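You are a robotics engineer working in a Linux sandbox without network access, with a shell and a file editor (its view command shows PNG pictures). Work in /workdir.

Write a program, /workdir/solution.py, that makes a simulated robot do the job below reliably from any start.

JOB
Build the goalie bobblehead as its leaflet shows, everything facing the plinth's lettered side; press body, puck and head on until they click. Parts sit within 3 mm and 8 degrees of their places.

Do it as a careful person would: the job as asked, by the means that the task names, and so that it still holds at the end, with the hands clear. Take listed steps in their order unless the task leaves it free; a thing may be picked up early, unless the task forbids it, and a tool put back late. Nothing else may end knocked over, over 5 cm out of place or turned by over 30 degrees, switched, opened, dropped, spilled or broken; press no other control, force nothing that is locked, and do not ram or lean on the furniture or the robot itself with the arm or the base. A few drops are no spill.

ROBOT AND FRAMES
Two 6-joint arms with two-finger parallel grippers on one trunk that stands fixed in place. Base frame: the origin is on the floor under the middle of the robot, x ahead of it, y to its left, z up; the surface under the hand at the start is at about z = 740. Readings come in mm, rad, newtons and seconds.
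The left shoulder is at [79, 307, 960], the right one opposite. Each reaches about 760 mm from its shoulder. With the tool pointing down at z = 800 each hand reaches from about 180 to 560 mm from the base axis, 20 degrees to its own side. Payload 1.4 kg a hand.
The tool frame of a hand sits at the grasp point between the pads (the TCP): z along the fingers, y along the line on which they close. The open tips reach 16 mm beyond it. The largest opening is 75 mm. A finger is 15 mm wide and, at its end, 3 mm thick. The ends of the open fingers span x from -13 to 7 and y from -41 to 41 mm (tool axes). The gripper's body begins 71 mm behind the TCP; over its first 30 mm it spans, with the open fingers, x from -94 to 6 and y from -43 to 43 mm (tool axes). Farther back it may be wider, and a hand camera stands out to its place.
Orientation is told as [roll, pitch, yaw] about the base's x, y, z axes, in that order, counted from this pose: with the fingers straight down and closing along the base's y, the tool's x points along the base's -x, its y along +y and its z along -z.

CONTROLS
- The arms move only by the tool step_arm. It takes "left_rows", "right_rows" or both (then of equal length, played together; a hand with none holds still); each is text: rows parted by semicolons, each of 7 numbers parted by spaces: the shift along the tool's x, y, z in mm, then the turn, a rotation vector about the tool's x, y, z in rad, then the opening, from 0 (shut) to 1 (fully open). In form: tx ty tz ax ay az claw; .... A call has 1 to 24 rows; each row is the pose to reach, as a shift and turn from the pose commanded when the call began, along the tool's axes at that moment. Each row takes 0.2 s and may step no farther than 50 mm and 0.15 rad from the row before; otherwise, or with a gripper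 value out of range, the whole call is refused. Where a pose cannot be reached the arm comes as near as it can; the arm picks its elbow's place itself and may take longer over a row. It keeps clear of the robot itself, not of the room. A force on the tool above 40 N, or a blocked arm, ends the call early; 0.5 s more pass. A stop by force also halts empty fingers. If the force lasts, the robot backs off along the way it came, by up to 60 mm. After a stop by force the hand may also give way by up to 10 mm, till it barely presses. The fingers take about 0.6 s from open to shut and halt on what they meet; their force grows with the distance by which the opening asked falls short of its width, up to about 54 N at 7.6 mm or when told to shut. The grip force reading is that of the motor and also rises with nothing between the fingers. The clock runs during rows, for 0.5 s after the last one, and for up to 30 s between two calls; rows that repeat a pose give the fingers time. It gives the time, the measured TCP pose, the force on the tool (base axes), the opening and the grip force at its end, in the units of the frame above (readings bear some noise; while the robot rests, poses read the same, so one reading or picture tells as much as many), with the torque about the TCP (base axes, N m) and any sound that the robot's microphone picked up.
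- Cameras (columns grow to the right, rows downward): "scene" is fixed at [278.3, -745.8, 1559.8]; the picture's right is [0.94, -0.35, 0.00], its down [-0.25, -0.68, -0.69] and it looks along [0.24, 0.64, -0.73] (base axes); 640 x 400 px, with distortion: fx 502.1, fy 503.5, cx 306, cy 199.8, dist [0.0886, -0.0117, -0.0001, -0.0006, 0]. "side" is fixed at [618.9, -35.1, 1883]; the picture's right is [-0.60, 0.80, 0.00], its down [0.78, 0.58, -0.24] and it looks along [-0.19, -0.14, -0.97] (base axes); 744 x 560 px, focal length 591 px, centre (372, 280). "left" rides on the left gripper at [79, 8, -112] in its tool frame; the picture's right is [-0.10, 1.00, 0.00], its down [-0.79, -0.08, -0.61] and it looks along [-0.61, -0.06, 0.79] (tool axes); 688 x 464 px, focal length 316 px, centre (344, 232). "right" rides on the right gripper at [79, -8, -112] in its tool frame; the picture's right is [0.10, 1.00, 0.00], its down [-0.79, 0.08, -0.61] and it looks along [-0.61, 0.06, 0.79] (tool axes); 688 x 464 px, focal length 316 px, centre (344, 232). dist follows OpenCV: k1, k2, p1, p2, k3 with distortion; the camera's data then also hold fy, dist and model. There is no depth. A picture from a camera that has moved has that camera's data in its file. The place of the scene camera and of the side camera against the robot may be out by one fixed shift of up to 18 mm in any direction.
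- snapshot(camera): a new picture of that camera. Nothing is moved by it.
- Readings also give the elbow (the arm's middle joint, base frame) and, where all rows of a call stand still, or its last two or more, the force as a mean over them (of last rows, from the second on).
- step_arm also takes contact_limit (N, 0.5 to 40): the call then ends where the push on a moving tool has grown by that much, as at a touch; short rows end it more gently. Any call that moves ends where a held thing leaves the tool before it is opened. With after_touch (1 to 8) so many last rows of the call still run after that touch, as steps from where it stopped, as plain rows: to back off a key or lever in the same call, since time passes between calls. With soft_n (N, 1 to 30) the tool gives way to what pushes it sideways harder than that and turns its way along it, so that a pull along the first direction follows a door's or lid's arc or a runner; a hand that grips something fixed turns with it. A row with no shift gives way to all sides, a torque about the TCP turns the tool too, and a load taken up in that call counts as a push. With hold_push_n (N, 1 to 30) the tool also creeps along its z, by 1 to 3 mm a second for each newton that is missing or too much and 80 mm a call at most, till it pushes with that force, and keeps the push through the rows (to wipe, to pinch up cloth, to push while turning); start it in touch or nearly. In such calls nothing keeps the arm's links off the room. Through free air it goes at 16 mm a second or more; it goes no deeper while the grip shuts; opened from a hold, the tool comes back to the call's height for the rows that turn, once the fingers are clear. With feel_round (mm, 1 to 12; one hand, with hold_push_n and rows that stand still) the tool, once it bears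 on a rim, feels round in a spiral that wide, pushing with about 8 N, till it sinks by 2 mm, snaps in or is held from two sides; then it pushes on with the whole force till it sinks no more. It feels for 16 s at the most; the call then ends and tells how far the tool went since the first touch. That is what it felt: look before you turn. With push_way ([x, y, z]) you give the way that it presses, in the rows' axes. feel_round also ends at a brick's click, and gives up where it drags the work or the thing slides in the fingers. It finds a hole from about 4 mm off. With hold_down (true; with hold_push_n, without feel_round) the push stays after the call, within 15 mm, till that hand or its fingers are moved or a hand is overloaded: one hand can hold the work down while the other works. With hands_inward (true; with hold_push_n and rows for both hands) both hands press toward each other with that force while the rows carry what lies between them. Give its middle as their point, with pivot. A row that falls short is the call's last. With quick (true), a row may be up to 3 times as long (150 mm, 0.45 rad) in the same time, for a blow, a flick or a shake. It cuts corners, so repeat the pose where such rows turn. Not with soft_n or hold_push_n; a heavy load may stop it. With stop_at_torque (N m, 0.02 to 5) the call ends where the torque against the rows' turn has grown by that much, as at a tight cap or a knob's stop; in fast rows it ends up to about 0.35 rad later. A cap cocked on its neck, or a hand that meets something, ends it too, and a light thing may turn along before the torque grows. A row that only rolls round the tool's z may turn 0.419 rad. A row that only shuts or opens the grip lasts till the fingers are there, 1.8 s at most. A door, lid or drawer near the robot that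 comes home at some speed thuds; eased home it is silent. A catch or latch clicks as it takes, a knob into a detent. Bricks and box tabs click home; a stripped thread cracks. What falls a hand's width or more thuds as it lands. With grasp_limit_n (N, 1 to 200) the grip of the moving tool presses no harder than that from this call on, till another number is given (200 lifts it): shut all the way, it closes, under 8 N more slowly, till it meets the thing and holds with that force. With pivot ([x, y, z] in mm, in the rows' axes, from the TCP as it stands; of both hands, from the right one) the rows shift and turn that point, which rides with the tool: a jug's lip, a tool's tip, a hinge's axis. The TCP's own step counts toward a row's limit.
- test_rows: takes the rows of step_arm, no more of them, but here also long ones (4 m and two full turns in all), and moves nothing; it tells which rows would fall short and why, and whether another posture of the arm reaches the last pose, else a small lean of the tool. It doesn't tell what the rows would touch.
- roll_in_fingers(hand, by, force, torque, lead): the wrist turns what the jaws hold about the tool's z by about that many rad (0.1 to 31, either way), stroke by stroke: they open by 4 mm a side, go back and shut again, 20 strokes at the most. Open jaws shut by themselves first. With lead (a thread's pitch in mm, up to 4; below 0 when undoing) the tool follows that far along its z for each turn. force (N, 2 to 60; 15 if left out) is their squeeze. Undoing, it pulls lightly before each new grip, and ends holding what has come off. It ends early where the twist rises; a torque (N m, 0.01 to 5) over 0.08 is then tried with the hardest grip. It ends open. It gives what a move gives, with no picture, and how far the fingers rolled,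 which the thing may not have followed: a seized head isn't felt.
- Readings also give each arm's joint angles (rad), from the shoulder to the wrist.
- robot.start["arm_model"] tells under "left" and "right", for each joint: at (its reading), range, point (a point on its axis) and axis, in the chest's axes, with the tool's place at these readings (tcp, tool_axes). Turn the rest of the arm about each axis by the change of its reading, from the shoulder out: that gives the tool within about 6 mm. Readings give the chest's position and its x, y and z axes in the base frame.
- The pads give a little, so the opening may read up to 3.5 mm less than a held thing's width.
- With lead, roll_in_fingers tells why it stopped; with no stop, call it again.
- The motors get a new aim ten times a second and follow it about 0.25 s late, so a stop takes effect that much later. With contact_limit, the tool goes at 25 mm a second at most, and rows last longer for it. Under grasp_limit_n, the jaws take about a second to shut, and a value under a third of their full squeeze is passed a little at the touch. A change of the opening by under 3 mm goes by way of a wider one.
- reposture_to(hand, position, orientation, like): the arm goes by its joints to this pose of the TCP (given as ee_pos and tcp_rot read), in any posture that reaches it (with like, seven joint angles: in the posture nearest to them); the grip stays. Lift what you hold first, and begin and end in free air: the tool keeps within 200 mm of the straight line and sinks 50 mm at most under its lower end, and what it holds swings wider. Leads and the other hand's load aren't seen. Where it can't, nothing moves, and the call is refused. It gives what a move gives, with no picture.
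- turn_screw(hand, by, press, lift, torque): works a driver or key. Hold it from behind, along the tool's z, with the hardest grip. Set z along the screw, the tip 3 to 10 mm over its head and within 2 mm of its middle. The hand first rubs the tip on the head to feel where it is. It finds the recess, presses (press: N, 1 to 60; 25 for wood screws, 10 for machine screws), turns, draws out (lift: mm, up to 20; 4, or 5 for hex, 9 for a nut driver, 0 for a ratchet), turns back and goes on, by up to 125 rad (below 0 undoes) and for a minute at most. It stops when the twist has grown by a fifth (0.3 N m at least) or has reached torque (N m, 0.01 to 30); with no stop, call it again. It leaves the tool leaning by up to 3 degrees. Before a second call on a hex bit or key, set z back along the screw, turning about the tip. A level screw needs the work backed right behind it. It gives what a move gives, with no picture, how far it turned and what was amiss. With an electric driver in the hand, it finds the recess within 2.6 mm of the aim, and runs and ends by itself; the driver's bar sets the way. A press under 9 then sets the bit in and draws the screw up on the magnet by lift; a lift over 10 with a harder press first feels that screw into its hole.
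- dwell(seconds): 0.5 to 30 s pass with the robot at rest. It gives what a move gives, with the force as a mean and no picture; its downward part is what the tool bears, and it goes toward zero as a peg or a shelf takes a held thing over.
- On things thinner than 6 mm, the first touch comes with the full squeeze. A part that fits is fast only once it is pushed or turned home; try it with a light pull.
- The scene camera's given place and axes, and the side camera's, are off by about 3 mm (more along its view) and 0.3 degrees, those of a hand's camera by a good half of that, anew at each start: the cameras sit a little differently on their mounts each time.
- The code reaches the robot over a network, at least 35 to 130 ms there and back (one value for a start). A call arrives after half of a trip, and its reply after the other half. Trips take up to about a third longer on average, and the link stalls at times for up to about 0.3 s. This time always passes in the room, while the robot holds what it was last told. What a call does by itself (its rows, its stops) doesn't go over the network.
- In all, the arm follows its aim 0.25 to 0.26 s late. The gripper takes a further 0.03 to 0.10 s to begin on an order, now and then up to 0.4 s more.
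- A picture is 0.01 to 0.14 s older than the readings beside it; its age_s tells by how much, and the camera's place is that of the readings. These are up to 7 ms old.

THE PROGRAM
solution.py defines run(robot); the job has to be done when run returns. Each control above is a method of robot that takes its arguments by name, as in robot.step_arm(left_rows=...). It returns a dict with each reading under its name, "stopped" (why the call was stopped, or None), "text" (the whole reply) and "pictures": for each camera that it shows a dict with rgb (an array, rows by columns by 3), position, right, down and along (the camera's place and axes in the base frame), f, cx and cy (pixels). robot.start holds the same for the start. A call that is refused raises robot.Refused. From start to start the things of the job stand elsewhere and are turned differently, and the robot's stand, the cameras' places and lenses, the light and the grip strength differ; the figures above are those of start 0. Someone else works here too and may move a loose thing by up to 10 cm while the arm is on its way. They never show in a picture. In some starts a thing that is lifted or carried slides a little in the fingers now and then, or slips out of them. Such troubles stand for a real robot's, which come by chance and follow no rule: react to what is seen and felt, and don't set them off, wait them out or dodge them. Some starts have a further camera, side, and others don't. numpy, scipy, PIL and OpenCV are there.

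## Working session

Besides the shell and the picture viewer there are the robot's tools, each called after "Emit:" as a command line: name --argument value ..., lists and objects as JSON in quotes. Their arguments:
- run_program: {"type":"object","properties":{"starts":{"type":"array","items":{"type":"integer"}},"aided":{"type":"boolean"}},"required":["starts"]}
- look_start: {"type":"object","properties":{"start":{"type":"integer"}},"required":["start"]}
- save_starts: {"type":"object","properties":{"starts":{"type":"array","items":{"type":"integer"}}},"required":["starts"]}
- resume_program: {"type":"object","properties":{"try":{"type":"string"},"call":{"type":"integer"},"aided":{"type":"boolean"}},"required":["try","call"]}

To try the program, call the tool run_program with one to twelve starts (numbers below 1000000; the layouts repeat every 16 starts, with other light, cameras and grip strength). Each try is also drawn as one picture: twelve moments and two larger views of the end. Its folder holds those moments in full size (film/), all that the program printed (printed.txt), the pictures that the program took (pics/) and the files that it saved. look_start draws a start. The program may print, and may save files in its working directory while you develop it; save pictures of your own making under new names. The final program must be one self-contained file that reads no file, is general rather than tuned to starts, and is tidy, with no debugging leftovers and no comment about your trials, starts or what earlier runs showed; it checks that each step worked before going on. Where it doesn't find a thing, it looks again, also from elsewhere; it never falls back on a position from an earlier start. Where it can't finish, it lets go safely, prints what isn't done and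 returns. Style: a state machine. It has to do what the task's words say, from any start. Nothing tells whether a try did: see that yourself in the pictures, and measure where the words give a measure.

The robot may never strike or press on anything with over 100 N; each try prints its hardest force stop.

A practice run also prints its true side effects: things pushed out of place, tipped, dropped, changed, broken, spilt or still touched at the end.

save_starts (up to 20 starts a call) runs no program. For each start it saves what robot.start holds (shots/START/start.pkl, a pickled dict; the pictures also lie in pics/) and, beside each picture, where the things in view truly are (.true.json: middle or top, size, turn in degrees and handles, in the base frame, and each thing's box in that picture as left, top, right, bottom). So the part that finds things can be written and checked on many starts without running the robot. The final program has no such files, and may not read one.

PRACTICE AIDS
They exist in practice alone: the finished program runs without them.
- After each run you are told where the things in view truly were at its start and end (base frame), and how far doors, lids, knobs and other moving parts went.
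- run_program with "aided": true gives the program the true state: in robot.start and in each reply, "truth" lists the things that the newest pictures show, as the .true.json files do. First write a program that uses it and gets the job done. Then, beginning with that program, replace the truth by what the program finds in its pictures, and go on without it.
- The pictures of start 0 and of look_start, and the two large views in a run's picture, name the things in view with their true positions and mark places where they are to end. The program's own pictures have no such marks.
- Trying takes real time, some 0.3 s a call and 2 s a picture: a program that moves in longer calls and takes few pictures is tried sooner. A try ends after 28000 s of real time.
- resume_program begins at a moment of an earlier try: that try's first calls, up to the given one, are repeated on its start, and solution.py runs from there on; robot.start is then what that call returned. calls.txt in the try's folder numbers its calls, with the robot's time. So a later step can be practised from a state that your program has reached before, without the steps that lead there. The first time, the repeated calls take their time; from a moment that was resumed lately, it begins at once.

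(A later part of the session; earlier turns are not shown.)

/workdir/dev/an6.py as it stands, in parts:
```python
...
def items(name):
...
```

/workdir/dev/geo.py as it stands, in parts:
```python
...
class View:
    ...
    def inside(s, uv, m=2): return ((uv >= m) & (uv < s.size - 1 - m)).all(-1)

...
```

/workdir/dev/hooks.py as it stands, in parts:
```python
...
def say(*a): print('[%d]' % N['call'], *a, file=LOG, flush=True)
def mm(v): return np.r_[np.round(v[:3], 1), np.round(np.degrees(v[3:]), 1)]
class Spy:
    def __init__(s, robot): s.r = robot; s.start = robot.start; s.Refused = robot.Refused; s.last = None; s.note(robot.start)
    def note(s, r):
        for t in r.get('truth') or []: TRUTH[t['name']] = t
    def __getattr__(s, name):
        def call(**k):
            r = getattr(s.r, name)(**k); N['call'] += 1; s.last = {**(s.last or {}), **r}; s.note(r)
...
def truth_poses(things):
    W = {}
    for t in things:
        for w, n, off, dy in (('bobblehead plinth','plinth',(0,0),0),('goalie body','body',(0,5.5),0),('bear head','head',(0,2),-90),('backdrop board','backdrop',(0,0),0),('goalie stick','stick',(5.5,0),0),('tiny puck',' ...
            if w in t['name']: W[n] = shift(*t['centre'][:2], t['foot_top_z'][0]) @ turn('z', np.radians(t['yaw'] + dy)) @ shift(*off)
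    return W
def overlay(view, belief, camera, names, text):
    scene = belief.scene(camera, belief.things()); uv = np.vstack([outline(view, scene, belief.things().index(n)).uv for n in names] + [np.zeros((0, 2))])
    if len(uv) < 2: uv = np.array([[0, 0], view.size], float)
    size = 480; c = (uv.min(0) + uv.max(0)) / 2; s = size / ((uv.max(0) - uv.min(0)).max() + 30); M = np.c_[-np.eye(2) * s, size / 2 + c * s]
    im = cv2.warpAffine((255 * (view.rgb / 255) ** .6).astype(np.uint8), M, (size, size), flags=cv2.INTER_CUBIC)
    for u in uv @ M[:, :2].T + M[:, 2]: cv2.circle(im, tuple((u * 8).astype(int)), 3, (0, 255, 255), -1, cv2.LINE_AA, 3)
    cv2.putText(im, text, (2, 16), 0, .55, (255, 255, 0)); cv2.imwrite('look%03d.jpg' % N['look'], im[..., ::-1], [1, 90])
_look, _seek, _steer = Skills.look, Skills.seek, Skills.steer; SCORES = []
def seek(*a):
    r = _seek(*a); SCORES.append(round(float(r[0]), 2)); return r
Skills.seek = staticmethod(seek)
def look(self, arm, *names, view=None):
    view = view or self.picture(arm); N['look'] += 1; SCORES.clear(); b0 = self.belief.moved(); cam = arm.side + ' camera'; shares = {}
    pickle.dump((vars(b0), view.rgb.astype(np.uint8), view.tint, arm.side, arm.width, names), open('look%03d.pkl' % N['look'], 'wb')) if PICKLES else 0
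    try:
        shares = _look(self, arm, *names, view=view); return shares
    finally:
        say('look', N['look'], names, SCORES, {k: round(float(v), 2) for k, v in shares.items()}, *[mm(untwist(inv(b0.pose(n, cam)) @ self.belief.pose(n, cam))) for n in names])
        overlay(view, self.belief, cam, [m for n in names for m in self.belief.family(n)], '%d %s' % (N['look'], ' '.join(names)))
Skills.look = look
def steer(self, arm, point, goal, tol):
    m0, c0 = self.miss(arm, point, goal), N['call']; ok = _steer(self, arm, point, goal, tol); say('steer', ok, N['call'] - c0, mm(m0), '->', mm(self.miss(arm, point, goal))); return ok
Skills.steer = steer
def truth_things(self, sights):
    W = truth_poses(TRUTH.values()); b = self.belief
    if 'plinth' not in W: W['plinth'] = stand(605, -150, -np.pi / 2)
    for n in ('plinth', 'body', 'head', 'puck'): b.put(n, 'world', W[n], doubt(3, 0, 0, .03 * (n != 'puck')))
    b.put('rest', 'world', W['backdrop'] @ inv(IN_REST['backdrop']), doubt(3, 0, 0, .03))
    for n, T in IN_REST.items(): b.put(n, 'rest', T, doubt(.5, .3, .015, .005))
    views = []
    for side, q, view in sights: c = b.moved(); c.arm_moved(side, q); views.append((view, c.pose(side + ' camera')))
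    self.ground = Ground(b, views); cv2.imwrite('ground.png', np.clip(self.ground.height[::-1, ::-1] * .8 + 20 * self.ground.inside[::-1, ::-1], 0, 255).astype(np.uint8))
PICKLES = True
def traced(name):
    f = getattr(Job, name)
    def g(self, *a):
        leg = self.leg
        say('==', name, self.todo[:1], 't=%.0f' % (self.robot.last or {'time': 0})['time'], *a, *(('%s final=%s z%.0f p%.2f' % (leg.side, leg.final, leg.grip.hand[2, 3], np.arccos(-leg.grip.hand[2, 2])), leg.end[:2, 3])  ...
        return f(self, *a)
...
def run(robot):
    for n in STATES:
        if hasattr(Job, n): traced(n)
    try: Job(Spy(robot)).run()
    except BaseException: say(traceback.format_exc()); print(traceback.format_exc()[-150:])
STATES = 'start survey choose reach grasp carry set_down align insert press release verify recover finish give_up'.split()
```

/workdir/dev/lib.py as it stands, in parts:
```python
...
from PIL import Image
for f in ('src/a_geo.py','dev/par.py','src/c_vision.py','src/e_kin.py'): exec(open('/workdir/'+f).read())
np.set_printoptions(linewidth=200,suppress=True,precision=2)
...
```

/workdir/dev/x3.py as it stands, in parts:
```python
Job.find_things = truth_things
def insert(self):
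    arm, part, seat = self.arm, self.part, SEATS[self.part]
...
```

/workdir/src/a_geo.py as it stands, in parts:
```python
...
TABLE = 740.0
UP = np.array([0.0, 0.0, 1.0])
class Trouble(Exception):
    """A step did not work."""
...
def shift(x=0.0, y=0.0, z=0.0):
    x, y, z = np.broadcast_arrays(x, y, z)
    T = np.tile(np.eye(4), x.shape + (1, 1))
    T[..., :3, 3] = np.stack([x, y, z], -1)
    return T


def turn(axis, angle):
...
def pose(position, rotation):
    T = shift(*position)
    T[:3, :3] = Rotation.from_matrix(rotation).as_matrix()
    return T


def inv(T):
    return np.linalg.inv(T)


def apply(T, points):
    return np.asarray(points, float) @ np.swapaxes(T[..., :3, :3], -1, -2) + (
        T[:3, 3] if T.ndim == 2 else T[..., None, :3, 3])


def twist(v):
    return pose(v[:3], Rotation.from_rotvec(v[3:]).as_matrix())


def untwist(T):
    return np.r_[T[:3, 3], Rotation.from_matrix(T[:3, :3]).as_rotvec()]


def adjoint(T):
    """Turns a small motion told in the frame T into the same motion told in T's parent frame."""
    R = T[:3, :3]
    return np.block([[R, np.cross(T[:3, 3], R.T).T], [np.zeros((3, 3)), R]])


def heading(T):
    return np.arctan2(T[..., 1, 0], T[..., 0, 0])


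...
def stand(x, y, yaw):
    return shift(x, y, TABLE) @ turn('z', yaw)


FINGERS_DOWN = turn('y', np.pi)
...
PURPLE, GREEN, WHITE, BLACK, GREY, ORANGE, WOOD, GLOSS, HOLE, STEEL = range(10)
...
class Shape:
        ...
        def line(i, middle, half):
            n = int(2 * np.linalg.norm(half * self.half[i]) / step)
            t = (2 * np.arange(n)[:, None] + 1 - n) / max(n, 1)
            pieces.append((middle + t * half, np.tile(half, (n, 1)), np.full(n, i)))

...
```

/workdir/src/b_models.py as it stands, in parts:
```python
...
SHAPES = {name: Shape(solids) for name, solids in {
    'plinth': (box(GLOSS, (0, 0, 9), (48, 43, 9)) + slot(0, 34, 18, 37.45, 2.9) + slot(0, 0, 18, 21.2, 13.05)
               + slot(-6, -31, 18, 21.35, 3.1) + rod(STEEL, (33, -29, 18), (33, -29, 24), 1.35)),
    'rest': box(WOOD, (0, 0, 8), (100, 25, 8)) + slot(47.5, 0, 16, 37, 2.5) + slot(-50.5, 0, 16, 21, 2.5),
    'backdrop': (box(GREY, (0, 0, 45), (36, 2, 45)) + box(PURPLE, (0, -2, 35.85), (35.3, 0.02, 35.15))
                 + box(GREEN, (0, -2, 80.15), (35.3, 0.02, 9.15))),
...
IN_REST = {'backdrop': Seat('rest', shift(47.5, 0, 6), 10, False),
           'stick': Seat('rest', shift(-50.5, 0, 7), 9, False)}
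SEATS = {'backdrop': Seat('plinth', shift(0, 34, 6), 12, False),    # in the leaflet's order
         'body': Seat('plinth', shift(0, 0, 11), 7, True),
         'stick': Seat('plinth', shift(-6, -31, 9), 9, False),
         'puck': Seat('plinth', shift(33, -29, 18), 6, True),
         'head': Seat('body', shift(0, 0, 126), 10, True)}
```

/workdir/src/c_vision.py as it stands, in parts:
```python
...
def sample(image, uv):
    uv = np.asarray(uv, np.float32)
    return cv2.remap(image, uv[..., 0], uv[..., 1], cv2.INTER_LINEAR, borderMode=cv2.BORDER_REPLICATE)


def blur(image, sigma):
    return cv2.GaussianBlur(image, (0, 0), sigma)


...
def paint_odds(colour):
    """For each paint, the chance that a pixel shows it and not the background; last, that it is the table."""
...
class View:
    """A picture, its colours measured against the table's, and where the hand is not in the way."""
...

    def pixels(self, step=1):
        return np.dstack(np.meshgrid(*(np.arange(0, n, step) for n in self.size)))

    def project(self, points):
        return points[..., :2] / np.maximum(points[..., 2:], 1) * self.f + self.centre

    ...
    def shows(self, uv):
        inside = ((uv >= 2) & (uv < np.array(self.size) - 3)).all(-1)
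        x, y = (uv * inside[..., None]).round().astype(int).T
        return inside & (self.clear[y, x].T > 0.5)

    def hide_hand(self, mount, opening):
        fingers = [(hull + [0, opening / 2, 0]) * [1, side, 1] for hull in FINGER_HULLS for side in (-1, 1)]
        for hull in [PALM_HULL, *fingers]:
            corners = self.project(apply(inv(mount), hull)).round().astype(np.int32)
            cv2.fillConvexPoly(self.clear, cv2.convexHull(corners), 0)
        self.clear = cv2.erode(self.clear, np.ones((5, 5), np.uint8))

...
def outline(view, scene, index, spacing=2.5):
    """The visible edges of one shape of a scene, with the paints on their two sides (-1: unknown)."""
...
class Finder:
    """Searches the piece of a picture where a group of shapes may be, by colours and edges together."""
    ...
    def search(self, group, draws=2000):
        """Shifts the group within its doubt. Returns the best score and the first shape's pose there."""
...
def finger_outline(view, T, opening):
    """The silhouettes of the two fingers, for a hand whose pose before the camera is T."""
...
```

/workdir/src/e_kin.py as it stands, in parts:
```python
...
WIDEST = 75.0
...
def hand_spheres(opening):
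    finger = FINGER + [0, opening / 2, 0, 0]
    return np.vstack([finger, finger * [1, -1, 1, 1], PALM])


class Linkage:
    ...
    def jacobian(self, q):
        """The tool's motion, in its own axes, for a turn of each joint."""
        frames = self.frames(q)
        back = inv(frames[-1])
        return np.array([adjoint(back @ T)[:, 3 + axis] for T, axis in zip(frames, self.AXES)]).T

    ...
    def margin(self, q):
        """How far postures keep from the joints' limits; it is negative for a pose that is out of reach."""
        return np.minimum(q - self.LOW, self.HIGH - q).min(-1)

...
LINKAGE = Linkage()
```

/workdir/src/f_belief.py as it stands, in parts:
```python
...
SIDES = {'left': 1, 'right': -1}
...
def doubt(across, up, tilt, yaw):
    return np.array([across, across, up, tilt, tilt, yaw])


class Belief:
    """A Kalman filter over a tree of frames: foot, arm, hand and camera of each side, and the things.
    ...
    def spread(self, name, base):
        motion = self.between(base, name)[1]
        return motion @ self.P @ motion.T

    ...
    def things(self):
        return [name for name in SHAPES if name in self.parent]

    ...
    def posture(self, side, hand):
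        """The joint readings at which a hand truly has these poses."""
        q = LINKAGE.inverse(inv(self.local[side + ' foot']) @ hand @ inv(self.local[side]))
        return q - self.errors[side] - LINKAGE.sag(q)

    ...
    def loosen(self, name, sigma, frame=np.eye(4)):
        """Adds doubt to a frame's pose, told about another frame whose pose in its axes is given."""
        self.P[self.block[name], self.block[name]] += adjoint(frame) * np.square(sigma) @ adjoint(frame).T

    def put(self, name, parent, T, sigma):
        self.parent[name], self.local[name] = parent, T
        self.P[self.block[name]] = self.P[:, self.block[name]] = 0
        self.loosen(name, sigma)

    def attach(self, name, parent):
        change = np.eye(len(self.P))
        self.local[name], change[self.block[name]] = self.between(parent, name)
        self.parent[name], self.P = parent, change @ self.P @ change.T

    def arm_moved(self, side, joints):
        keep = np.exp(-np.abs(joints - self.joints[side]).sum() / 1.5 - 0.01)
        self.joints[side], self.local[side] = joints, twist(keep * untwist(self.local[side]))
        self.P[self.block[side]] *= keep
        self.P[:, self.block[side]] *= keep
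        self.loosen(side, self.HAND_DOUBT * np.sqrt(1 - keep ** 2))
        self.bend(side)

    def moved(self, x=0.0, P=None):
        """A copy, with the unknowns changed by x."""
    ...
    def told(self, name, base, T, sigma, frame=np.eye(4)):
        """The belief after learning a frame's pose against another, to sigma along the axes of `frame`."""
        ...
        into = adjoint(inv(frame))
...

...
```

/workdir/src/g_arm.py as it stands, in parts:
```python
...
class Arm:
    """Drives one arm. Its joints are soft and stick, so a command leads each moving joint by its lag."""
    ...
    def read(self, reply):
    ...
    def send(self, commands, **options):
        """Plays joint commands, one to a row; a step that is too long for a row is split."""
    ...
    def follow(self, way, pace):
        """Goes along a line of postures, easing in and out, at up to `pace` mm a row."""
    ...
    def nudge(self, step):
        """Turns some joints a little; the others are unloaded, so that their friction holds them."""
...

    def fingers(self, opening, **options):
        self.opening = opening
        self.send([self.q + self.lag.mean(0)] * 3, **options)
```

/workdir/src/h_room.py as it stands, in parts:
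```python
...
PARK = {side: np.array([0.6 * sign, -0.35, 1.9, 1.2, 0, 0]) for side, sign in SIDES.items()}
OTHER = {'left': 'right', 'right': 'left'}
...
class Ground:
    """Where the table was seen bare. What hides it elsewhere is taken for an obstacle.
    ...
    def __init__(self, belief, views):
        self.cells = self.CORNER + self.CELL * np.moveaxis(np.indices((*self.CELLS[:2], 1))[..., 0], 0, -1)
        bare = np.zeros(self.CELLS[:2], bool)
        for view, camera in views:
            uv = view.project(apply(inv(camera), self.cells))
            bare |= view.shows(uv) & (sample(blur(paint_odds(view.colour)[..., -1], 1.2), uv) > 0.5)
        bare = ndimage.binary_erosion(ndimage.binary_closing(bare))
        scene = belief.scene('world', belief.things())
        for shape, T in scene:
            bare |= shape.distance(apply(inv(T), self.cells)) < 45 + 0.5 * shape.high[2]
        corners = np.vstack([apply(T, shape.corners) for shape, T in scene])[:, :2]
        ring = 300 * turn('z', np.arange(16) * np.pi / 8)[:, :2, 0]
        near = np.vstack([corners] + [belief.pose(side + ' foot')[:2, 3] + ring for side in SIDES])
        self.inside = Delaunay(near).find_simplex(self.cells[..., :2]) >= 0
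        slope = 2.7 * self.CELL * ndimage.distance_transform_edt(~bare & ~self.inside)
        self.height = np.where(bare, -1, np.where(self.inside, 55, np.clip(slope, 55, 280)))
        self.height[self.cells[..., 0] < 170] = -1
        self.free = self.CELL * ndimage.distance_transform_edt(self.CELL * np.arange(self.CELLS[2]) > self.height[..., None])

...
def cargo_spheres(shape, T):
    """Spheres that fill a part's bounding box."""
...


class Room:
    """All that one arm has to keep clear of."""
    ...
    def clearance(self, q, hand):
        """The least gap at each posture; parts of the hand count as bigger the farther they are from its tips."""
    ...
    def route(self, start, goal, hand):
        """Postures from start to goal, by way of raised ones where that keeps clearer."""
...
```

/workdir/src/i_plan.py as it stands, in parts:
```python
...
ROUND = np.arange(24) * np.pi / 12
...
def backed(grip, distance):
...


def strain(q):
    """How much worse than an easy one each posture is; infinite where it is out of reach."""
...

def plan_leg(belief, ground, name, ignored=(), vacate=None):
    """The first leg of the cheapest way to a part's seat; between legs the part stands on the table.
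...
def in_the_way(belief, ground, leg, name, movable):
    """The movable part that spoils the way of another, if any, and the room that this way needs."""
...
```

```bash
cd /workdir; cat > src/j_sight.py <<'E'


# ---------------------------------------------------------------- finding things

# A first sieve: circles (height, radius) about a thing's upright axis and the paints that should show on them.
BARE = -1
PROBES = {'plinth': [(16, 8, [GLOSS]), (14, 26, [GLOSS]), (9, 78, [BARE])],
          'rest': [(45, 14, [PURPLE]), (87, 2, [GREEN]), (40, 75, [BARE])],
          'body': [(76, 7, [PURPLE, WHITE]), (80, 12, [PURPLE, GREEN]), (28, 8, [WHITE, GREEN, GREY]), (40, 52, [BARE])],
          'head': [(48, 10, [PURPLE]), (32, 18, [PURPLE, WHITE]), (32, 52, [BARE])],
          'puck': [(5, 3, [BLACK]), (5, 17, [BARE]), (5, 26, [BARE])]}
Sight = namedtuple('Sight', 'side joints view')


def sieve(view, camera, name):
    """The likeliest places on the table for a thing, by the colours in a picture: (promise, x, y)."""
    cells = np.stack(np.meshgrid(np.arange(170, 860, 5.0), np.arange(-800, 650, 5.0), TABLE), -1)[:, :, 0]
    promise = np.min([np.linalg.norm(cells[..., :2] - [60, 300 * sign], axis=-1) for sign in SIDES.values()], axis=0) < 800
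    for height, radius, paints in PROBES[name]:
        centre = apply(inv(camera), cells + height * UP)
        odds = blur(view.odds[..., paints].sum(-1).clip(0, 1) * view.clear, 0.7)
        reach = radius * view.f / centre[..., 2:].clip(50)
        circle = [sample(odds, view.project(centre) + reach * way) for way in turn('z', ROUND[::2])[:, :2, 0]]
        promise = promise * np.mean(circle, axis=0) * view.shows(view.project(centre))
    peaks = (promise == ndimage.maximum_filter(promise, 13)) & (promise > 0.02)
    return sorted(zip(promise[peaks], *cells[peaks][:, :2].T), reverse=True)[:3]


def seek(belief, view, camera, name, rounds=2):
    """Searches for a thing with all that sits on it. Returns how well it shows, and the belief so guided."""
    family = belief.family(name)
    others = belief.scene(camera, [other for other in belief.things() if other not in family])
    for _ in range(rounds):
        group = belief.scene(camera, family)
        score, T = Finder(view, group, belief.spread(name, camera), others).search(group)
        belief = belief.told(name, camera, T, doubt(2, 2, 0.03, 0.03))
    return score, belief


def fit(prior, guess, view, camera, names):
    """The belief after fitting these things and all that sits on them, and the share of edges found."""
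    shown = [member for name in names for member in prior.family(name)]
    everything = shown + [name for name in prior.things() if name not in shown]

    def outlines(trial):
        scene = trial.scene(camera, everything)
        return {name: outline(view, scene, i) for i, name in enumerate(shown)}

    return prior.fitted(view, camera, outlines, guess, (2.5, 2, 1.5, 1, 1))


def recognise(belief, view, camera, name, poses, across):
    """Tries a loose thing at each of these poses. Returns the best score and the belief that goes with it."""
    pivot = shift(x=IN_REST['backdrop'].pose[0, 3] * (name == 'rest'))
    trials = []
    for T in poses:
        prior = belief.moved()
        prior.put(name, 'world', T, doubt(across, 0, 0, 0))
        prior.loosen(name, doubt(0, 0, 0, 0.2 * (name != 'puck')), pivot)
        trials.append((*seek(prior, view, camera, name, 1), prior))
    results = []
    for _, guess, prior in sorted(trials, key=lambda trial: -trial[0])[:4]:
        prior.put(name, 'world', guess.pose(name), doubt(30, 0, 0, 0.3 * (name != 'puck')))
        guess = prior.told(name, camera, guess.pose(name, camera), doubt(3, 3, 0.05, 0.1))
        fitted, shares = fit(prior, seek(guess, view, camera, name, 1)[1], view, camera, [name])
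        results.append(((seek(fitted, view, camera, name, 1)[0] + np.mean([*shares.values()] or 0)) / 2, fitted))
    return max(results, key=lambda result: result[0])


def turned(name, x, y):
    """Poses of a thing at a place on the table, facing all ways."""
    yaws = ROUND[:1] if name == 'puck' else np.arange(16) * np.pi / 8
    return stand(x, y, yaws) @ shift(x=-IN_REST['backdrop'].pose[0, 3] * (name == 'rest'))
E
git -C /workdir init -q 2>/dev/null; mv src/j_skills.py src/k_skills.py; mv src/k_job.py src/l_job.py
python3 - <<'E'
s=open('src/c_vision.py').read()
s=s.replace('''    def pixels(self, step=1):''','''    @functools.cached_property
    def odds(self):
        return paint_odds(self.colour)

    def pixels(self, step=1):''')
open('src/c_vision.py','w').write(s)
s=open('src/h_room.py').read()
s=s.replace("paint_odds(view.colour)[..., -1]","view.odds[..., -1]")
open('src/h_room.py','w').write(s)
E
cat > src/k_skills.py <<'E'


# ---------------------------------------------------------------- moving by sight

SUBSETS = np.array(list(itertools.product((0.0, 1.0), repeat=6)))[1:]
LANDING_NOISE = np.array([3.0, 3.5, 2.5, 2.5, 2.5, 2.5]) / 1000


class Skills:
    """The robot's senses and motions, all by way of one belief."""

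    def __init__(self, robot):
        self.robot, self.ground, self.tint = robot, None, dict.fromkeys(SIDES)
        self.arms = {side: Arm(robot, side) for side in SIDES}
        self.belief = Belief(self.arms)
        for arm in self.arms.values():
            arm.listener = lambda arm=arm: self.belief.arm_moved(arm.side, arm.joints)
            arm.listener()

    def held(self, arm):
        return [name for name in self.belief.things() if self.belief.parent[name] == arm.side]

    def calibrate(self, arm):
        """Learns how a camera sits on its hand from the fingers in its picture."""
        camera, view = arm.side + ' camera', View(self.robot.snapshot(camera=arm.side)['pictures'][arm.side])
        self.belief, _ = self.belief.fitted(
            view, camera, lambda trial: {arm.side: finger_outline(view, trial.pose(arm.side, camera), arm.width)},
            self.belief, (9, 8, 6, 4, 3, 2, 1.5, 1, 1))

    def picture(self, arm):
        view = View(self.robot.snapshot(camera=arm.side)['pictures'][arm.side], self.tint[arm.side])
        view.hide_hand(self.belief.local[arm.side + ' camera'], arm.width)
        return view

    def look(self, arm, *names, view=None):
        """Updates the belief from a picture of these things, which may have been shifted or have slid."""
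        view, camera, prior = view or self.picture(arm), arm.side + ' camera', self.belief.moved()
        guess, roots = prior, [prior.root(name) for name in names if name in SHAPES]
        for name in roots:
            held = prior.parent[name] in SIDES
            jolt = (doubt(3, 3, 0.12, 0.12) if held else doubt(12, 0, 0, 0.2)) * [1, 1, 1, 1, 1, name != 'puck']
            frame = shift(*inv(prior.local[name])[:3, 3] * held)
            jolted = guess.moved()
            jolted.loosen(name, jolt, frame)
            (score, guess), (other, jolted) = (seek(b, view, camera, name) for b in (guess, jolted))
            if other > score + 0.06:
                prior.loosen(name, jolt, frame)
                score, guess = other, jolted
            if score < 0.25:
                raise Trouble(f'the {name} is not seen where it was')
        self.belief, shares = fit(prior, guess, view, camera, roots)
        return shares

    def travel(self, arm, goal):
        """Takes an arm to a posture by a way that is clear, with the other arm out of the way."""
        if goal is not PARK[arm.side]:
            self.park(self.arms[OTHER[arm.side]])
        held = self.held(arm)
        hand = np.vstack([hand_spheres(arm.width)] + [cargo_spheres(*thing) for thing in self.belief.scene(arm.side, held)])
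        arm.follow(Room(self.belief, self.ground, arm.side, held).route(arm.q, goal, hand), 40)

    def park(self, arm):
        if np.abs(arm.q - PARK[arm.side]).max() > 0.1:
            self.travel(arm, PARK[arm.side])

    def approach(self, name):
        """Brings a free hand's camera near a thing. Returns that arm."""
        middle = apply(self.belief.pose(name), SHAPES[name].middle)
        azimuth, pitch = (a.ravel() for a in np.meshgrid(ROUND, np.arange(0.2, 1.2, 0.15)))
        hands = shift(*middle) @ turn('z', azimuth) @ turn('y', -pitch) @ FINGERS_DOWN @ shift(-10, 0, -125)
        others = [other for other in self.belief.things() if other not in self.belief.family(self.belief.root(name))]
        options = []
        for side, arm in self.arms.items():
            q = self.belief.posture(side, hands)
            gap = Room(self.belief, self.ground, side, self.held(arm), parked=True).clearance(q, hand_spheres(WIDEST))
            eyes = (hands @ self.belief.local[side + ' camera'])[:, None, :3, 3]
            sight = middle + np.linspace(0.05, 0.9, 12)[:, None] * (eyes - middle)
            free = np.min([shape.distance(apply(inv(T), sight)) for shape, T in self.belief.scene('world', others)], (0, 2))
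            cost = (strain(q) + 4 * (pitch - 0.6) ** 2 + np.maximum(0, 45 - gap) ** 2 / 60 + np.maximum(0, 30 - free) / 8
                    + 6 * len(self.held(arm)) + (np.abs(arm.q - PARK[side]).max() < 0.1))
            options.append((cost.min(), side, q[cost.argmin()]))
        cost, side, q = min(options)
        if cost > 40:
            raise Trouble(f'no camera gets near the {name}')
        self.travel(self.arms[side], q)
        return self.arms[side]

    def slide(self, arm, hand, pace=12):
        """Takes the hand to a pose along a straight line."""
        start = self.belief.pose(arm.side)
        step = untwist(inv(start) @ hand)
        way = self.belief.posture(arm.side, np.array([start @ twist(t * step) for t in np.linspace(0, 1, 9)]))
        if LINKAGE.margin(way).min() < -0.01:
            raise Trouble(f'the {arm.side} hand cannot reach its goal')
        arm.follow(way[1:] - np.linspace(way[0] - arm.q, 0, 9)[1:], pace)

    def miss(self, arm, point, goal):
        """The motion, in its own axes, that takes a frame that rides with the hand to its goal."""
        return untwist(inv(self.belief.pose(arm.side) @ point) @ goal)

    def steer(self, arm, point, goal, scale):
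        """Nudges such a frame till its scaled miss is under 1, each time by the few joints that promise most.

        Returns whether it was there from the first.
        """
        for nudges in range(12):
            miss = scale @ self.miss(arm, point, goal)
            if np.abs(miss).max() < 1 + 0.07 * nudges:
                break
            J = scale @ adjoint(inv(point)) @ LINKAGE.jacobian(arm.q)
            steps = np.linalg.pinv(J * SUBSETS[:, None]) @ miss * SUBSETS
            left = ((steps @ J.T - miss) ** 2).sum(1) + 0.5 * SUBSETS @ ((J * LANDING_NOISE) ** 2).sum(0).clip(0, 6)
            step = steps[left.argmin()]
            arm.nudge(step + np.where(step != 0, arm.play + np.sign(step) * arm.PLAY, 0))
        return nudges == 0

    def press(self, arm, part, goal, force):
        """Draws a held part toward its goal and pushes it down there with about that force."""
        point = self.belief.local[part]
        J = adjoint(inv(point)) @ LINKAGE.jacobian(arm.q)
        step = np.linalg.solve(J, self.miss(arm, point, goal))
        command = arm.q + step + np.clip(3 * step, *arm.lag) - force * J[2] * arm.YIELD
        arm.send([*np.linspace(arm.command, command, 6)[1:], command])
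E
cat > src/l_job.py <<'E'


# ---------------------------------------------------------------- the job

OVERVIEW = np.array([0.0, -0.3, 1.72, 1.48, 0, 0])
DITHER = [(0, 0), (0, 0), (0, -1), (0, 1), (1, 0), (-1, 0), (0, -2), (0, 2)]


class Job(Skills):
    """The state machine. Each state is a method that does its step, checks it and returns the next state."""

    def __init__(self, robot):
        super().__init__(robot)
        self.todo, self.leg, self.leads = list(SEATS), None, {}
        self.troubles, self.attempts = 0, 0

    def run(self):
        state = self.start
        while state:
            try:
                state = state()
            except (Trouble, self.robot.Refused) as trouble:
                print(f'{state.__name__}: {trouble}')
                self.troubles += 1
                state = self.recover if self.troubles < 8 else None

    @property
    def arm(self):
        return self.arms[self.leg.side]

    @property
    def holding(self):
        return bool(self.leg and self.held(self.arm))

    def mouth(self, height=0.0):
        """The part's pose when it is that high over the mouth of its seat."""
        seat = self.leg.seat
        return self.belief.pose(seat.base) @ seat.pose @ shift(z=seat.depth + height)

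    def height(self):
        return (inv(self.mouth()) @ self.belief.pose(self.leg.part))[2, 3]

    def start(self):
        for arm in self.arms.values():
            self.park(arm)
            self.calibrate(arm)
        return self.survey

    def survey(self):
        """Looks over the whole table, for the things and for what else stands on it."""
        sights = []
        for side, arm in self.arms.items():
            for azimuth in () if self.held(arm) else (0.45, -0.1, -0.65):
                self.travel(arm, OVERVIEW + [SIDES[side] * azimuth, 0, 0, 0, 0, 0])
                sights.append(Sight(side, arm.joints, self.picture(arm)))
                self.tint[side] = np.median([sight.view.tint for sight in sights if sight.side == side], axis=0)
        self.find_things(sights)
        self.inspect('plinth')
        return self.carry if self.holding else self.choose

    def inspect(self, name):
        """Looks at a thing from near by; one that was only seen from afar is tried facing all ways."""
        root = self.belief.root(name)
        arm = self.approach(name)
        if root not in self.leads:
            return self.look(arm, name)
        place = (self.belief.pose(root) @ inv(turned(root, 0, 0)[0]))[:2, 3]
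        score, belief = recognise(self.belief, self.picture(arm), arm.side + ' camera', root, turned(root, *place), 15)
        if score < 0.42:
            raise Trouble(f'the {root} is not where it seemed to be')
        self.belief = belief
        del self.leads[root]

    def choose(self):
        """Plans the next leg: of the leaflet's next part, or of a later one that stands in its way."""
        if not self.todo:
            return self.finish
        part, self.attempts = self.todo[0], 0
        self.inspect(part)
        leg = plan_leg(self.belief, self.ground, part)
        blocker, swept = in_the_way(self.belief, self.ground, leg, part, [n for n in self.todo[1:] if n in ('body', 'head')])
        if blocker:
            self.inspect(blocker)
            leg = plan_leg(self.belief, self.ground, blocker, vacate=swept) or leg
        if not leg:
            raise Trouble(f'no grip brings the {part} to its place')
        self.leg = leg
        if part == 'puck' == leg.part:
            self.belief.put(part, 'world', leg.start, doubt(2, 0, 0, 0))
        return self.reach

    def reach(self):
        arm, grip, part = self.arm, self.leg.grip, self.leg.part
        arm.fingers(grip.opening)
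        self.travel(arm, self.belief.posture(arm.side, self.belief.pose(part) @ backed(grip, grip.gate + 25)))
        self.look(arm, part)
        self.slide(arm, self.belief.pose(part) @ backed(grip, grip.gate))
        scale = np.diag(1 / np.array([2, min(1.2, (grip.opening - grip.width) / 6), 2, 0.02, 0.04, 0.02]))
        for distance in (grip.gate, 0):
            self.look(arm, part)
            self.steer(arm, np.eye(4), self.belief.pose(part) @ backed(grip, distance), scale)
            if distance:
                self.slide(arm, self.belief.pose(part) @ grip.hand, 8)
        return self.grasp

    def check_grip(self):
        width = self.leg.grip.width
        if not max(width - 7, 2) < self.arm.width < width + 7:
            raise Trouble(f'the {self.leg.part} is not in the fingers')

    def grasp(self):
        arm, part = self.arm, self.leg.part
        arm.fingers(0)
        self.check_grip()
        self.belief.attach(part, arm.side)
        self.belief.loosen(part, [0.7, 1.5, 0.7, 0.03, 0.03, 0.03 * (part != 'puck')], inv(self.belief.local[part]))
        self.slide(arm, shift(z=35) @ self.belief.pose(arm.side))
        self.check_grip()
        self.look(arm, part)
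        return self.carry

    def carry(self):
        """Brings the part to where the camera sees both it and all of its base."""
        arm, leg = self.arm, self.leg
        back = shift(*(-45 * leg.grip.way * [1, 1, 0] + 35 * UP))
        self.travel(arm, self.belief.posture(arm.side, self.mouth() @ back @ self.belief.pose(arm.side, leg.part)))
        self.check_grip()
        self.look(arm, leg.part, leg.seat.base)
        return self.align

    def align(self):
        """Steers the part to where a turn of the shoulder alone lowers it into its seat."""
        arm, part, seat = self.arm, self.leg.part, self.leg.seat
        self.slide(arm, self.mouth(12) @ self.belief.pose(arm.side, part))
        across = 0.4 if seat.depth else 4.0
        scale = np.diag(1 / doubt(across, 2, 0.03, across / SHAPES[part].high[0]))
        for _ in range(4):
            self.check_grip()
            self.look(arm, part, seat.base)
            point = self.belief.local[part]
            arc = (adjoint(inv(point)) @ LINKAGE.jacobian(arm.q))[:3, 1]
            scale[:2, 2] = -arc[:2] / arc[2] / across
            if self.steer(arm, point, self.mouth() @ shift(*(5 * arc / arc[2] + [*DITHER[self.attempts], 0])), scale):
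                break
        return self.insert

    def insert(self):
        arm, part, seat = self.arm, self.leg.part, self.leg.seat
        arm.heard = ''
        command = arm.q + arm.lag.mean(0)
        command[1] = arm.q[1] + arm.lag[1, 1]
        lever = abs((adjoint(inv(self.belief.local[part])) @ LINKAGE.jacobian(arm.q))[2, 1])
        for _ in range(5):
            command[1] += (self.height() + 2.5) / lever
            arm.send([command] * 2)
            if self.height() < -1.5:
                break
        for force in (2, 9, 14, 19, 24) if seat.clicks else (2, 5) if seat.depth else ():
            self.press(arm, part, self.mouth(-seat.depth), force)
            sunk = -self.height() - 0.25 * force
            if 'snap' in arm.heard or sunk < seat.depth / 2 - 1 and force > 2:
                break
        arm.relax()
        self.check_grip()
        if 'snap' in arm.heard or self.height() < 2.5 - seat.depth:
            return self.release
        self.attempts += 1
        if self.attempts == len(DITHER):
            raise Trouble(f'the {part} does not go into its seat')
        self.slide(arm, shift(z=14 - self.height()) @ self.belief.pose(arm.side))
        return self.align

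    def back_off(self):
        arm, grip = self.arm, self.leg.grip
        arm.fingers(grip.opening)
        self.slide(arm, self.belief.pose(arm.side) @ inv(grip.hand) @ backed(grip, grip.gate + 25))

    def release(self):
        part, seat = self.leg.part, self.leg.seat
        spin = part != 'puck'
        self.belief.put(part, seat.base, seat.pose, doubt(0.7, 0.5, 0.03, 0.03 * spin) if seat.depth else doubt(5, 0, 0, 0.1 * spin))
        self.back_off()
        return self.verify if seat.depth else self.choose

    def verify(self):
        """Measures where the part has come to sit."""
        arm, part, seat = self.arm, self.leg.part, self.leg.seat
        view, camera = self.picture(arm), arm.side + ' camera'
        self.look(arm, part, view=view)
        prior = self.belief.moved()
        prior.put(part, seat.base, seat.pose, doubt(2, 4, 0.06, 0.06 * (part != 'puck')))
        score, guess = seek(prior, view, camera, part)
        found, _ = fit(prior, guess, view, camera, [self.belief.root(part)])
        off = untwist(inv(seat.pose) @ found.local[part])
        print(f'{part}: {np.linalg.norm(off[:3]):.1f} mm and {np.degrees(np.linalg.norm(off[3:])):.1f} degrees from its place', score, off.round(2))
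        self.todo.remove(part)
        return self.choose

    def recover(self):
        if self.holding:
            return None
        if self.leg and self.arm.opening < WIDEST:
            self.back_off()
        return self.survey

    def finish(self):
        for arm in self.arms.values():
            self.park(arm)


def run(robot):
    Job(robot).run()
E
python3 - <<'E'
s=open('src/g_arm.py').read()
i=s.index("    def fingers")
s=s[:i]+'''    def relax(self):
        neutral = self.q + self.lag.mean(0)
        self.send([(self.command + neutral) / 2, neutral, neutral])

    def fingers(self, opening):
        if opening != self.opening:
            self.opening = opening
            self.send([self.q + self.lag.mean(0)] * 4)
'''
open('src/g_arm.py','w').write(s)
s=open('dev/hooks.py').read()
s=s.replace("""_look, _seek, _steer = Skills.look, Skills.seek, Skills.steer; SCORES = []""","""_look, _seek, _steer, _rec, _drive, _press = Skills.look, seek, Skills.steer, recognise, Arm.drive, Skills.press; SCORES = []; DRIVES = []""")
s=s.replace("Skills.seek = staticmethod(seek)\n","""def recognise(b, view, cam, name, poses, across):
    r = _rec(b, view, cam, name, poses, across); N['look'] += 1; T = r[1].pose(name)
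    pickle.dump((vars(b), view.rgb.astype(np.uint8), view.tint, cam.split()[0], 75, [name]), open('look%03d.pkl' % N['look'], 'wb')) if PICKLES else 0
    say('recognise', N['look'], name, '%.2f' % r[0], T[:2, 3].round(), round(np.degrees(heading(T)))); overlay(view, r[1], cam, r[1].family(name), '%d %s %.2f' % (N['look'], name, r[0])); return r
def drive(self, rows, lead):
    q0, c0, lag = self.q, self.command, self.lag.copy(); _drive(self, rows, lead); DRIVES.append((N['call'], self.side, len(rows), q0, c0, rows[-1], self.command, self.q, lag))
Arm.drive = drive
def press(self, arm, part, goal, force):
    h0 = self.height(); m0 = self.miss(arm, self.belief.local[part], goal); _press(self, arm, part, goal, force)
    say('press', force, 'h %.1f -> %.1f' % (h0, self.height()), m0[:2].round(1), self.miss(arm, self.belief.local[part], goal)[:2].round(1), 'F', np.array(arm.reply[arm.side + '_contact_force']))
Skills.press = press
def print(*a): say('PRINT', *a)
""")
s=s.replace("print(traceback.format_exc()[-150:])","__import__('builtins').print(traceback.format_exc()[-150:])\n    pickle.dump(DRIVES, open('drives.pkl', 'wb'))")
s=s.replace("for n in names])\n        overlay(view, self.belief, cam, [m for n in names for m in self.belief.family(n)]","for n in names if n in SHAPES])\n        overlay(view, self.belief, cam, [m for n in names if n in SHAPES for m in self.belief.family(self.belief.root(n))]")
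s=s.replace("say('steer', ok, N['call'] - c0, mm(m0), '->', mm(self.miss(arm, point, goal)))","ok or say('steer', N['call'] - c0, mm(m0), '->', mm(self.miss(arm, point, goal)), '%.1f' % np.abs(tol @ self.miss(arm, point, goal)).max())")
s=s.replace("        for t in r.get('truth') or []: TRUTH[t['name']] = t","""        for t in r.get('truth') or []:
            o = TRUTH.get(t['name']); TRUTH[t['name']] = t
            if o and truth_poses([t]) and s.job and not s.job.holding and (np.abs(np.subtract(o['centre'], t['centre'])).max() > 2 or abs(t['tilt'] - o['tilt']) > 2): say('TRUTH', t['name'], o['centre'], o['yaw'], '->', t['centre'], t['yaw'], 'tilt', t['tilt'], t['foot_top_z'])""").replace("s.last = None;","s.last = s.job = None;")
s=s.replace("try: Job(Spy(robot)).run()","try: spy = Spy(robot); spy.job = Job(spy); spy.job.run()")
i=s.index("def truth_things"); j=s.index("PICKLES = True")
s=s[:i]+'''def truth_things(self, sights):
    W = truth_poses(TRUTH.values()); b = self.belief; first = not b.things()
    if first: pickle.dump((vars(b), [(s, q, v.rgb.astype(np.uint8), v.tint) for s, q, v in sights]), open('survey.pkl', 'wb'))
    if 'plinth' not in W: W['plinth'] = stand(605, -150, -np.pi / 2)
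    for n in ('plinth', 'body', 'head', 'puck'):
        if b.parent.get(n, 'world') == 'world': b.put(n, 'world', W[n], doubt(3, 0, 0, .03 * (n != 'puck'))); self.leads[n] = []
    if first:
        b.put('rest', 'world', W['backdrop'] @ inv(IN_REST['backdrop'].pose), doubt(3, 0, 0, .03)); self.leads['rest'] = []
        for n, T in IN_REST.items(): b.put(n, 'rest', T.pose, doubt(.5, .3, .015, .005))
    views = []
    for side, q, view in sights: c = b.moved(); c.arm_moved(side, q); views.append((view, c.pose(side + ' camera')))
    self.ground = Ground(b, views); cv2.imwrite('ground.png', np.clip(self.ground.height[::-1, ::-1] * .8 + 20 * self.ground.inside[::-1, ::-1], 0, 255).astype(np.uint8))
'''+s[j:]
s=s.replace("""('%s final=%s z%.0f p%.2f' % (leg.side, leg.final, leg.grip.hand[2, 3], np.arccos(-leg.grip.hand[2, 2])), leg.end[:2, 3])""","""('%s %s to %s z%.0f p%.2f c%.0f' % (leg.side, leg.part, leg.seat.base, leg.grip.hand[2, 3], np.arccos(-leg.grip.hand[2, 2]), leg.cost), leg.seat.pose[:2, 3].round())""")
open('dev/hooks.py','w').write(s)
open('dev/aided.py','w').write("Job.find_things = truth_things\n")
E
./build.sh hooks aided
```

```text
1561 solution.py
```

Emit:
run_program --starts '[1,2,15]' --aided true

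```text
start 1: the program crashed; ended at 0 s after 0 calls; force stops 0; side effects: none; picture: runs/012_start1/film.png
truly, at the start (base frame, mm): backdrop board middle [477.0, -394.0, 791.0], turned -84.0 degrees; goalie stick middle [466.0, -292.0, 787.0], turned -84.0 degrees; goalie body middle [326.0, -311.0, 786.0], turned 169.0 degrees; tiny puck middle [475.0, -49.0, 745.0], turned -39.0 degrees; polar bear head middle [419.0, -519.0, 772.0], turned 25.0 degrees; neck spring middle [325.0, -317.0, 855.0], turned to -0.0 degrees (shut 0.0, open 10.0); bobblehead plinth middle [455.0, -150.0, 752.0], turned -90.0 degrees; small sage tin middle [-85.0, -612.0, 768.0], turned 180.0 degrees; small cherry jar middle [-85.0, -522.0, 773.0], turned 180.0 degrees; yellow button cap middle [430.0, 170.0, 749.0], turned -90.0 degrees; battery cover middle [510.0, 150.0, 758.0], turned -90.0 degrees; blue battery middle [430.0, 238.0, 765.0], turned -90.0 degrees; slotted rest middle [472.0, -347.0, 748.0], turned -84.0 degrees; blue battery middle [495.0, 238.0, 765.0], turned -90.0 degrees; mini ginger ale can middle [-185.0, -522.0, 784.0], turned 180.0 degrees; thumb nut middle [430.0, 300.0, 747.0], turned -90.0 degrees
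truly, at the end (base frame, mm): backdrop board middle [477.0, -394.0, 791.0], turned -84.0 degrees; goalie stick middle [466.0, -292.0, 787.0], turned -84.0 degrees; goalie body middle [326.0, -311.0, 786.0], turned 169.0 degrees; tiny puck middle [475.0, -49.0, 745.0], turned -39.0 degrees; polar bear head middle [419.0, -519.0, 772.0], turned 25.0 degrees; neck spring middle [325.0, -317.0, 855.0], turned to -0.0 degrees (shut 0.0, open 10.0); bobblehead plinth middle [455.0, -150.0, 752.0], turned -90.0 degrees; small sage tin middle [-85.0, -612.0, 768.0], turned 180.0 degrees; small cherry jar middle [-85.0, -522.0, 773.0], turned 180.0 degrees; yellow button cap middle [430.0, 170.0, 749.0], turned -90.0 degrees; battery cover middle [510.0, 150.0, 758.0], turned -90.0 degrees; blue battery middle [430.0, 238.0, 765.0], turned -90.0 degrees; slotted rest middle [472.0, -347.0, 748.0], turned -84.0 degrees; blue battery middle [495.0, 238.0, 765.0], turned -90.0 degrees; mini ginger ale can middle [-185.0, -522.0, 784.0], turned 180.0 degrees; thumb nut middle [430.0, 300.0, 747.0], turned -90.0 degrees
truly, parts that move: neck spring turns from 0 (shut) to 10 (open) degrees: -0 at the start, -0 to -0 on the way, -0 at the end
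Traceback (most recent call last):
  File "solution.py", line 1557, in run
    try: spy = Spy(robot); spy.job = Job(spy); spy.job.run()
                                               ~~~~~~~~~~~^^
  File "solution.py", line 1281, in run
    state = state()
  File "solution.py", line 1551, in g
    say('==', name, self.todo[:1], 't=%.0f' % (self.robot.last or {'time': 0})['time'], *a, *(('%s %s to %s z%.0f p%.2f c%.0f' % (leg.side, leg.part, leg.seat.base, leg.grip.hand[2, 3], np.arccos(-leg.grip.hand[2, 2]), leg.cost), leg.seat.pose[:2, 3].round()) if name == 'reach' else ('w=%.1f' % self.arm.width,) if leg else ()))
    ~~~^^^^^^^^^^^^^^^^^^^^^^^^^^^^^^^^^^^^^^^^^^^^^^^^^^^^^^^^^^^^^^^^^^^^^^^^^^^^^^^^^^^^^^^^^^^^^^^^^^^^^^^^^^^^^^^^^^^^^^^^^^^^^^^^^^^^^^^^^^^^^^^^^^^^^^^^^^^^^^^^^^^^^^^^^^^^^^^^^^^^^^^^^^^^^^^^^^^^^^^^^^^^^^^^^^^^^^^^^^^^^^^^^^^^^^^^^^^^^^^^^^^^^^^^^^^^^^^^^^^^^^^^^^^^^^^^^^^^^^^^^^^^^^^^^^^^^^^^^^^^^^^^^^^^^^^^^^^^^^^^^^
  File "solution.py", line 1479, in say
    def say(*a): print('[%d]' % N['call'], *a, file=LOG, flush=True)
                 ~~~~~^^^^^^^^^^^^^^^^^^^^^^^^^^^^^^^^^^^^^^^^^^^^^^
TypeError: print() got an unexpected keyword argument 'file'

During handling of the above exception, another exception occurred:

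Traceback (most recent call last):
  File "solution.py", line 1558, in run
    except BaseException: say(traceback.format_exc()); __import__('builtins').print(traceback.format_exc()[-150:])
                          ~~~^^^^^^^^^^^^^^^^^^^^^^^^
  File "solution.py", line 1479, in say
    def say(*a): print('[%d]' % N['call'], *a, file=LOG, flush=True)
                 ~~~~~^^^^^^^^^^^^^^^^^^^^^^^^^^^^^^^^^^^^^^^^^^^^^^
TypeError: print() got an unexpected keyword argument 'file'

start 2: the program crashed; ended at 0 s after 0 calls; force stops 0; side effects: none; picture: runs/012_start2/film.png
truly, at the start (base frame, mm): backdrop board middle [605.0, 37.0, 791.0], turned -14.0 degrees; goalie stick middle [505.0, 62.0, 787.0], turned -14.0 degrees; goalie body middle [559.0, 223.0, 786.0], turned 125.0 degrees; tiny puck middle [411.0, 109.0, 745.0], turned -36.0 degrees; polar bear head middle [322.0, 147.0, 772.0], turned 175.0 degrees; bobblehead plinth middle [428.0, 216.0, 752.0], turned -45.0 degrees; neck spring middle [555.0, 220.0, 855.0], turned to -0.0 degrees (shut 0.0, open 10.0); battery cover middle [255.0, 467.0, 758.0], turned -45.0 degrees; blue battery middle [182.0, 518.0, 765.0], turned -45.0 degrees; goalie bobblehead leaflet middle [596.0, 447.0, 873.0], turned -59.0 degrees; slotted rest middle [559.0, 49.0, 748.0], turned -14.0 degrees; small cherry jar middle [309.0, -429.0, 773.0], turned -135.0 degrees; thumb nut middle [138.0, 562.0, 747.0], turned -45.0 degrees
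truly, at the end (base frame, mm): backdrop board middle [605.0, 37.0, 791.0], turned -14.0 degrees; goalie stick middle [505.0, 62.0, 787.0], turned -14.0 degrees; goalie body middle [559.0, 223.0, 786.0], turned 125.0 degrees; tiny puck middle [411.0, 109.0, 745.0], turned -36.0 degrees; polar bear head middle [322.0, 147.0, 772.0], turned 175.0 degrees; bobblehead plinth middle [428.0, 216.0, 752.0], turned -45.0 degrees; neck spring middle [555.0, 220.0, 855.0], turned to -0.0 degrees (shut 0.0, open 10.0); battery cover middle [255.0, 467.0, 758.0], turned -45.0 degrees; blue battery middle [182.0, 518.0, 765.0], turned -45.0 degrees; goalie bobblehead leaflet middle [596.0, 447.0, 873.0], turned -59.0 degrees; slotted rest middle [559.0, 49.0, 748.0], turned -14.0 degrees; small cherry jar middle [309.0, -429.0, 773.0], turned -135.0 degrees; thumb nut middle [138.0, 562.0, 747.0], turned -45.0 degrees
truly, parts that move: neck spring turns from 0 (shut) to 10 (open) degrees: -0 at the start, -0 to -0 on the way, -0 at the end
Traceback (most recent call last):
  File "solution.py", line 1557, in run
    try: spy = Spy(robot); spy.job = Job(spy); spy.job.run()
                                               ~~~~~~~~~~~^^
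  File "solution.py", line 1281, in run
    state = state()
  File "solution.py", line 1551, in g
    say('==', name, self.todo[:1], 't=%.0f' % (self.robot.last or {'time': 0})['time'], *a, *(('%s %s to %s z%.0f p%.2f c%.0f' % (leg.side, leg.part, leg.seat.base, leg.grip.hand[2, 3], np.arccos(-leg.grip.hand[2, 2]), leg.cost), leg.seat.pose[:2, 3].round()) if name == 'reach' else ('w=%.1f' % self.arm.width,) if leg else ()))
    ~~~^^^^^^^^^^^^^^^^^^^^^^^^^^^^^^^^^^^^^^^^^^^^^^^^^^^^^^^^^^^^^^^^^^^^^^^^^^^^^^^^^^^^^^^^^^^^^^^^^^^^^^^^^^^^^^^^^^^^^^^^^^^^^^^^^^^^^^^^^^^^^^^^^^^^^^^^^^^^^^^^^^^^^^^^^^^^^^^^^^^^^^^^^^^^^^^^^^^^^^^^^^^^^^^^^^^^^^^^^^^^^^^^^^^^^^^^^^^^^^^^^^^^^^^^^^^^^^^^^^^^^^^^^^^^^^^^^^^^^^^^^^^^^^^^^^^^^^^^^^^^^^^^^^^^^^^^^^^^^^^^^^
  File "solution.py", line 1479, in say
    def say(*a): print('[%d]' % N['call'], *a, file=LOG, flush=True)
                 ~~~~~^^^^^^^^^^^^^^^^^^^^^^^^^^^^^^^^^^^^^^^^^^^^^^
TypeError: print() got an unexpected keyword argument 'file'

During handling of the above exception, another exception occurred:

Traceback (most recent call last):
  File "solution.py", line 1558, in run
    except BaseException: say(traceback.format_exc()); __import__('builtins').print(traceback.format_exc()[-150:])
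                          ~~~^^^^^^^^^^^^^^^^^^^^^^^^
  File "solution.py", line 1479, in say
    def say(*a): print('[%d]' % N['call'], *a, file=LOG, flush=True)
                 ~~~~~^^^^^^^^^^^^^^^^^^^^^^^^^^^^^^^^^^^^^^^^^^^^^^
TypeError: print() got an unexpected keyword argument 'file'

start 15: the program crashed; ended at 0 s after 0 calls; force stops 0; side effects: none; picture: runs/012_start15/film.png
truly, at the start (base frame, mm): backdrop board middle [751.0, -23.0, 791.0], turned -45.0 degrees; goalie stick middle [678.0, 51.0, 787.0], turned -45.0 degrees; goalie body middle [363.0, 151.0, 786.0], turned 24.0 degrees; tiny puck middle [442.0, 127.0, 745.0], turned -152.0 degrees; polar bear head middle [519.0, 35.0, 772.0], turned -93.0 degrees; neck spring middle [361.0, 156.0, 855.0], turned to -0.0 degrees (shut 0.0, open 10.0); bobblehead plinth middle [499.0, 216.0, 752.0], turned -45.0 degrees; yellow button cap middle [255.0, 424.0, 749.0], turned -45.0 degrees; battery cover middle [325.0, 467.0, 758.0], turned -45.0 degrees; blue battery middle [207.0, 472.0, 765.0], turned -45.0 degrees; blue battery middle [253.0, 518.0, 765.0], turned -45.0 degrees
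truly, at the end (base frame, mm): backdrop board middle [751.0, -23.0, 791.0], turned -45.0 degrees; goalie stick middle [678.0, 51.0, 787.0], turned -45.0 degrees; goalie body middle [363.0, 151.0, 786.0], turned 24.0 degrees; tiny puck middle [442.0, 127.0, 745.0], turned -152.0 degrees; polar bear head middle [519.0, 35.0, 772.0], turned -93.0 degrees; neck spring middle [361.0, 156.0, 855.0], turned to -0.0 degrees (shut 0.0, open 10.0); bobblehead plinth middle [499.0, 216.0, 752.0], turned -45.0 degrees; yellow button cap middle [255.0, 424.0, 749.0], turned -45.0 degrees; battery cover middle [325.0, 467.0, 758.0], turned -45.0 degrees; blue battery middle [207.0, 472.0, 765.0], turned -45.0 degrees; blue battery middle [253.0, 518.0, 765.0], turned -45.0 degrees
truly, parts that move: neck spring turns from 0 (shut) to 10 (open) degrees: -0 at the start, -0 to -0 on the way, -0 at the end
Traceback (most recent call last):
  File "solution.py", line 1557, in run
    try: spy = Spy(robot); spy.job = Job(spy); spy.job.run()
                                               ~~~~~~~~~~~^^
  File "solution.py", line 1281, in run
    state = state()
  File "solution.py", line 1551, in g
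    say('==', name, self.todo[:1], 't=%.0f' % (self.robot.last or {'time': 0})['time'], *a, *(('%s %s to %s z%.0f p%.2f c%.0f' % (leg.side, leg.part, leg.seat.base, leg.grip.hand[2, 3], np.arccos(-leg.grip.hand[2, 2]), leg.cost), leg.seat.pose[:2, 3].round()) if name == 'reach' else ('w=%.1f' % self.arm.width,) if leg else ()))
    ~~~^^^^^^^^^^^^^^^^^^^^^^^^^^^^^^^^^^^^^^^^^^^^^^^^^^^^^^^^^^^^^^^^^^^^^^^^^^^^^^^^^^^^^^^^^^^^^^^^^^^^^^^^^^^^^^^^^^^^^^^^^^^^^^^^^^^^^^^^^^^^^^^^^^^^^^^^^^^^^^^^^^^^^^^^^^^^^^^^^^^^^^^^^^^^^^^^^^^^^^^^^^^^^^^^^^^^^^^^^^^^^^^^^^^^^^^^^^^^^^^^^^^^^^^^^^^^^^^^^^^^^^^^^^^^^^^^^^^^^^^^^^^^^^^^^^^^^^^^^^^^^^^^^^^^^^^^^^^^^^^^^^
  File "solution.py", line 1479, in say
    def say(*a): print('[%d]' % N['call'], *a, file=LOG, flush=True)
                 ~~~~~^^^^^^^^^^^^^^^^^^^^^^^^^^^^^^^^^^^^^^^^^^^^^^
TypeError: print() got an unexpected keyword argument 'file'

During handling of the above exception, another exception occurred:

Traceback (most recent call last):
  File "solution.py", line 1558, in run
    except BaseException: say(traceback.format_exc()); __import__('builtins').print(traceback.format_exc()[-150:])
                          ~~~^^^^^^^^^^^^^^^^^^^^^^^^
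  File "solution.py", line 1479, in say
    def say(*a): print('[%d]' % N['call'], *a, file=LOG, flush=True)
                 ~~~~~^^^^^^^^^^^^^^^^^^^^^^^^^^^^^^^^^^^^^^^^^^^^^^
TypeError: print() got an unexpected keyword argument 'file'
```

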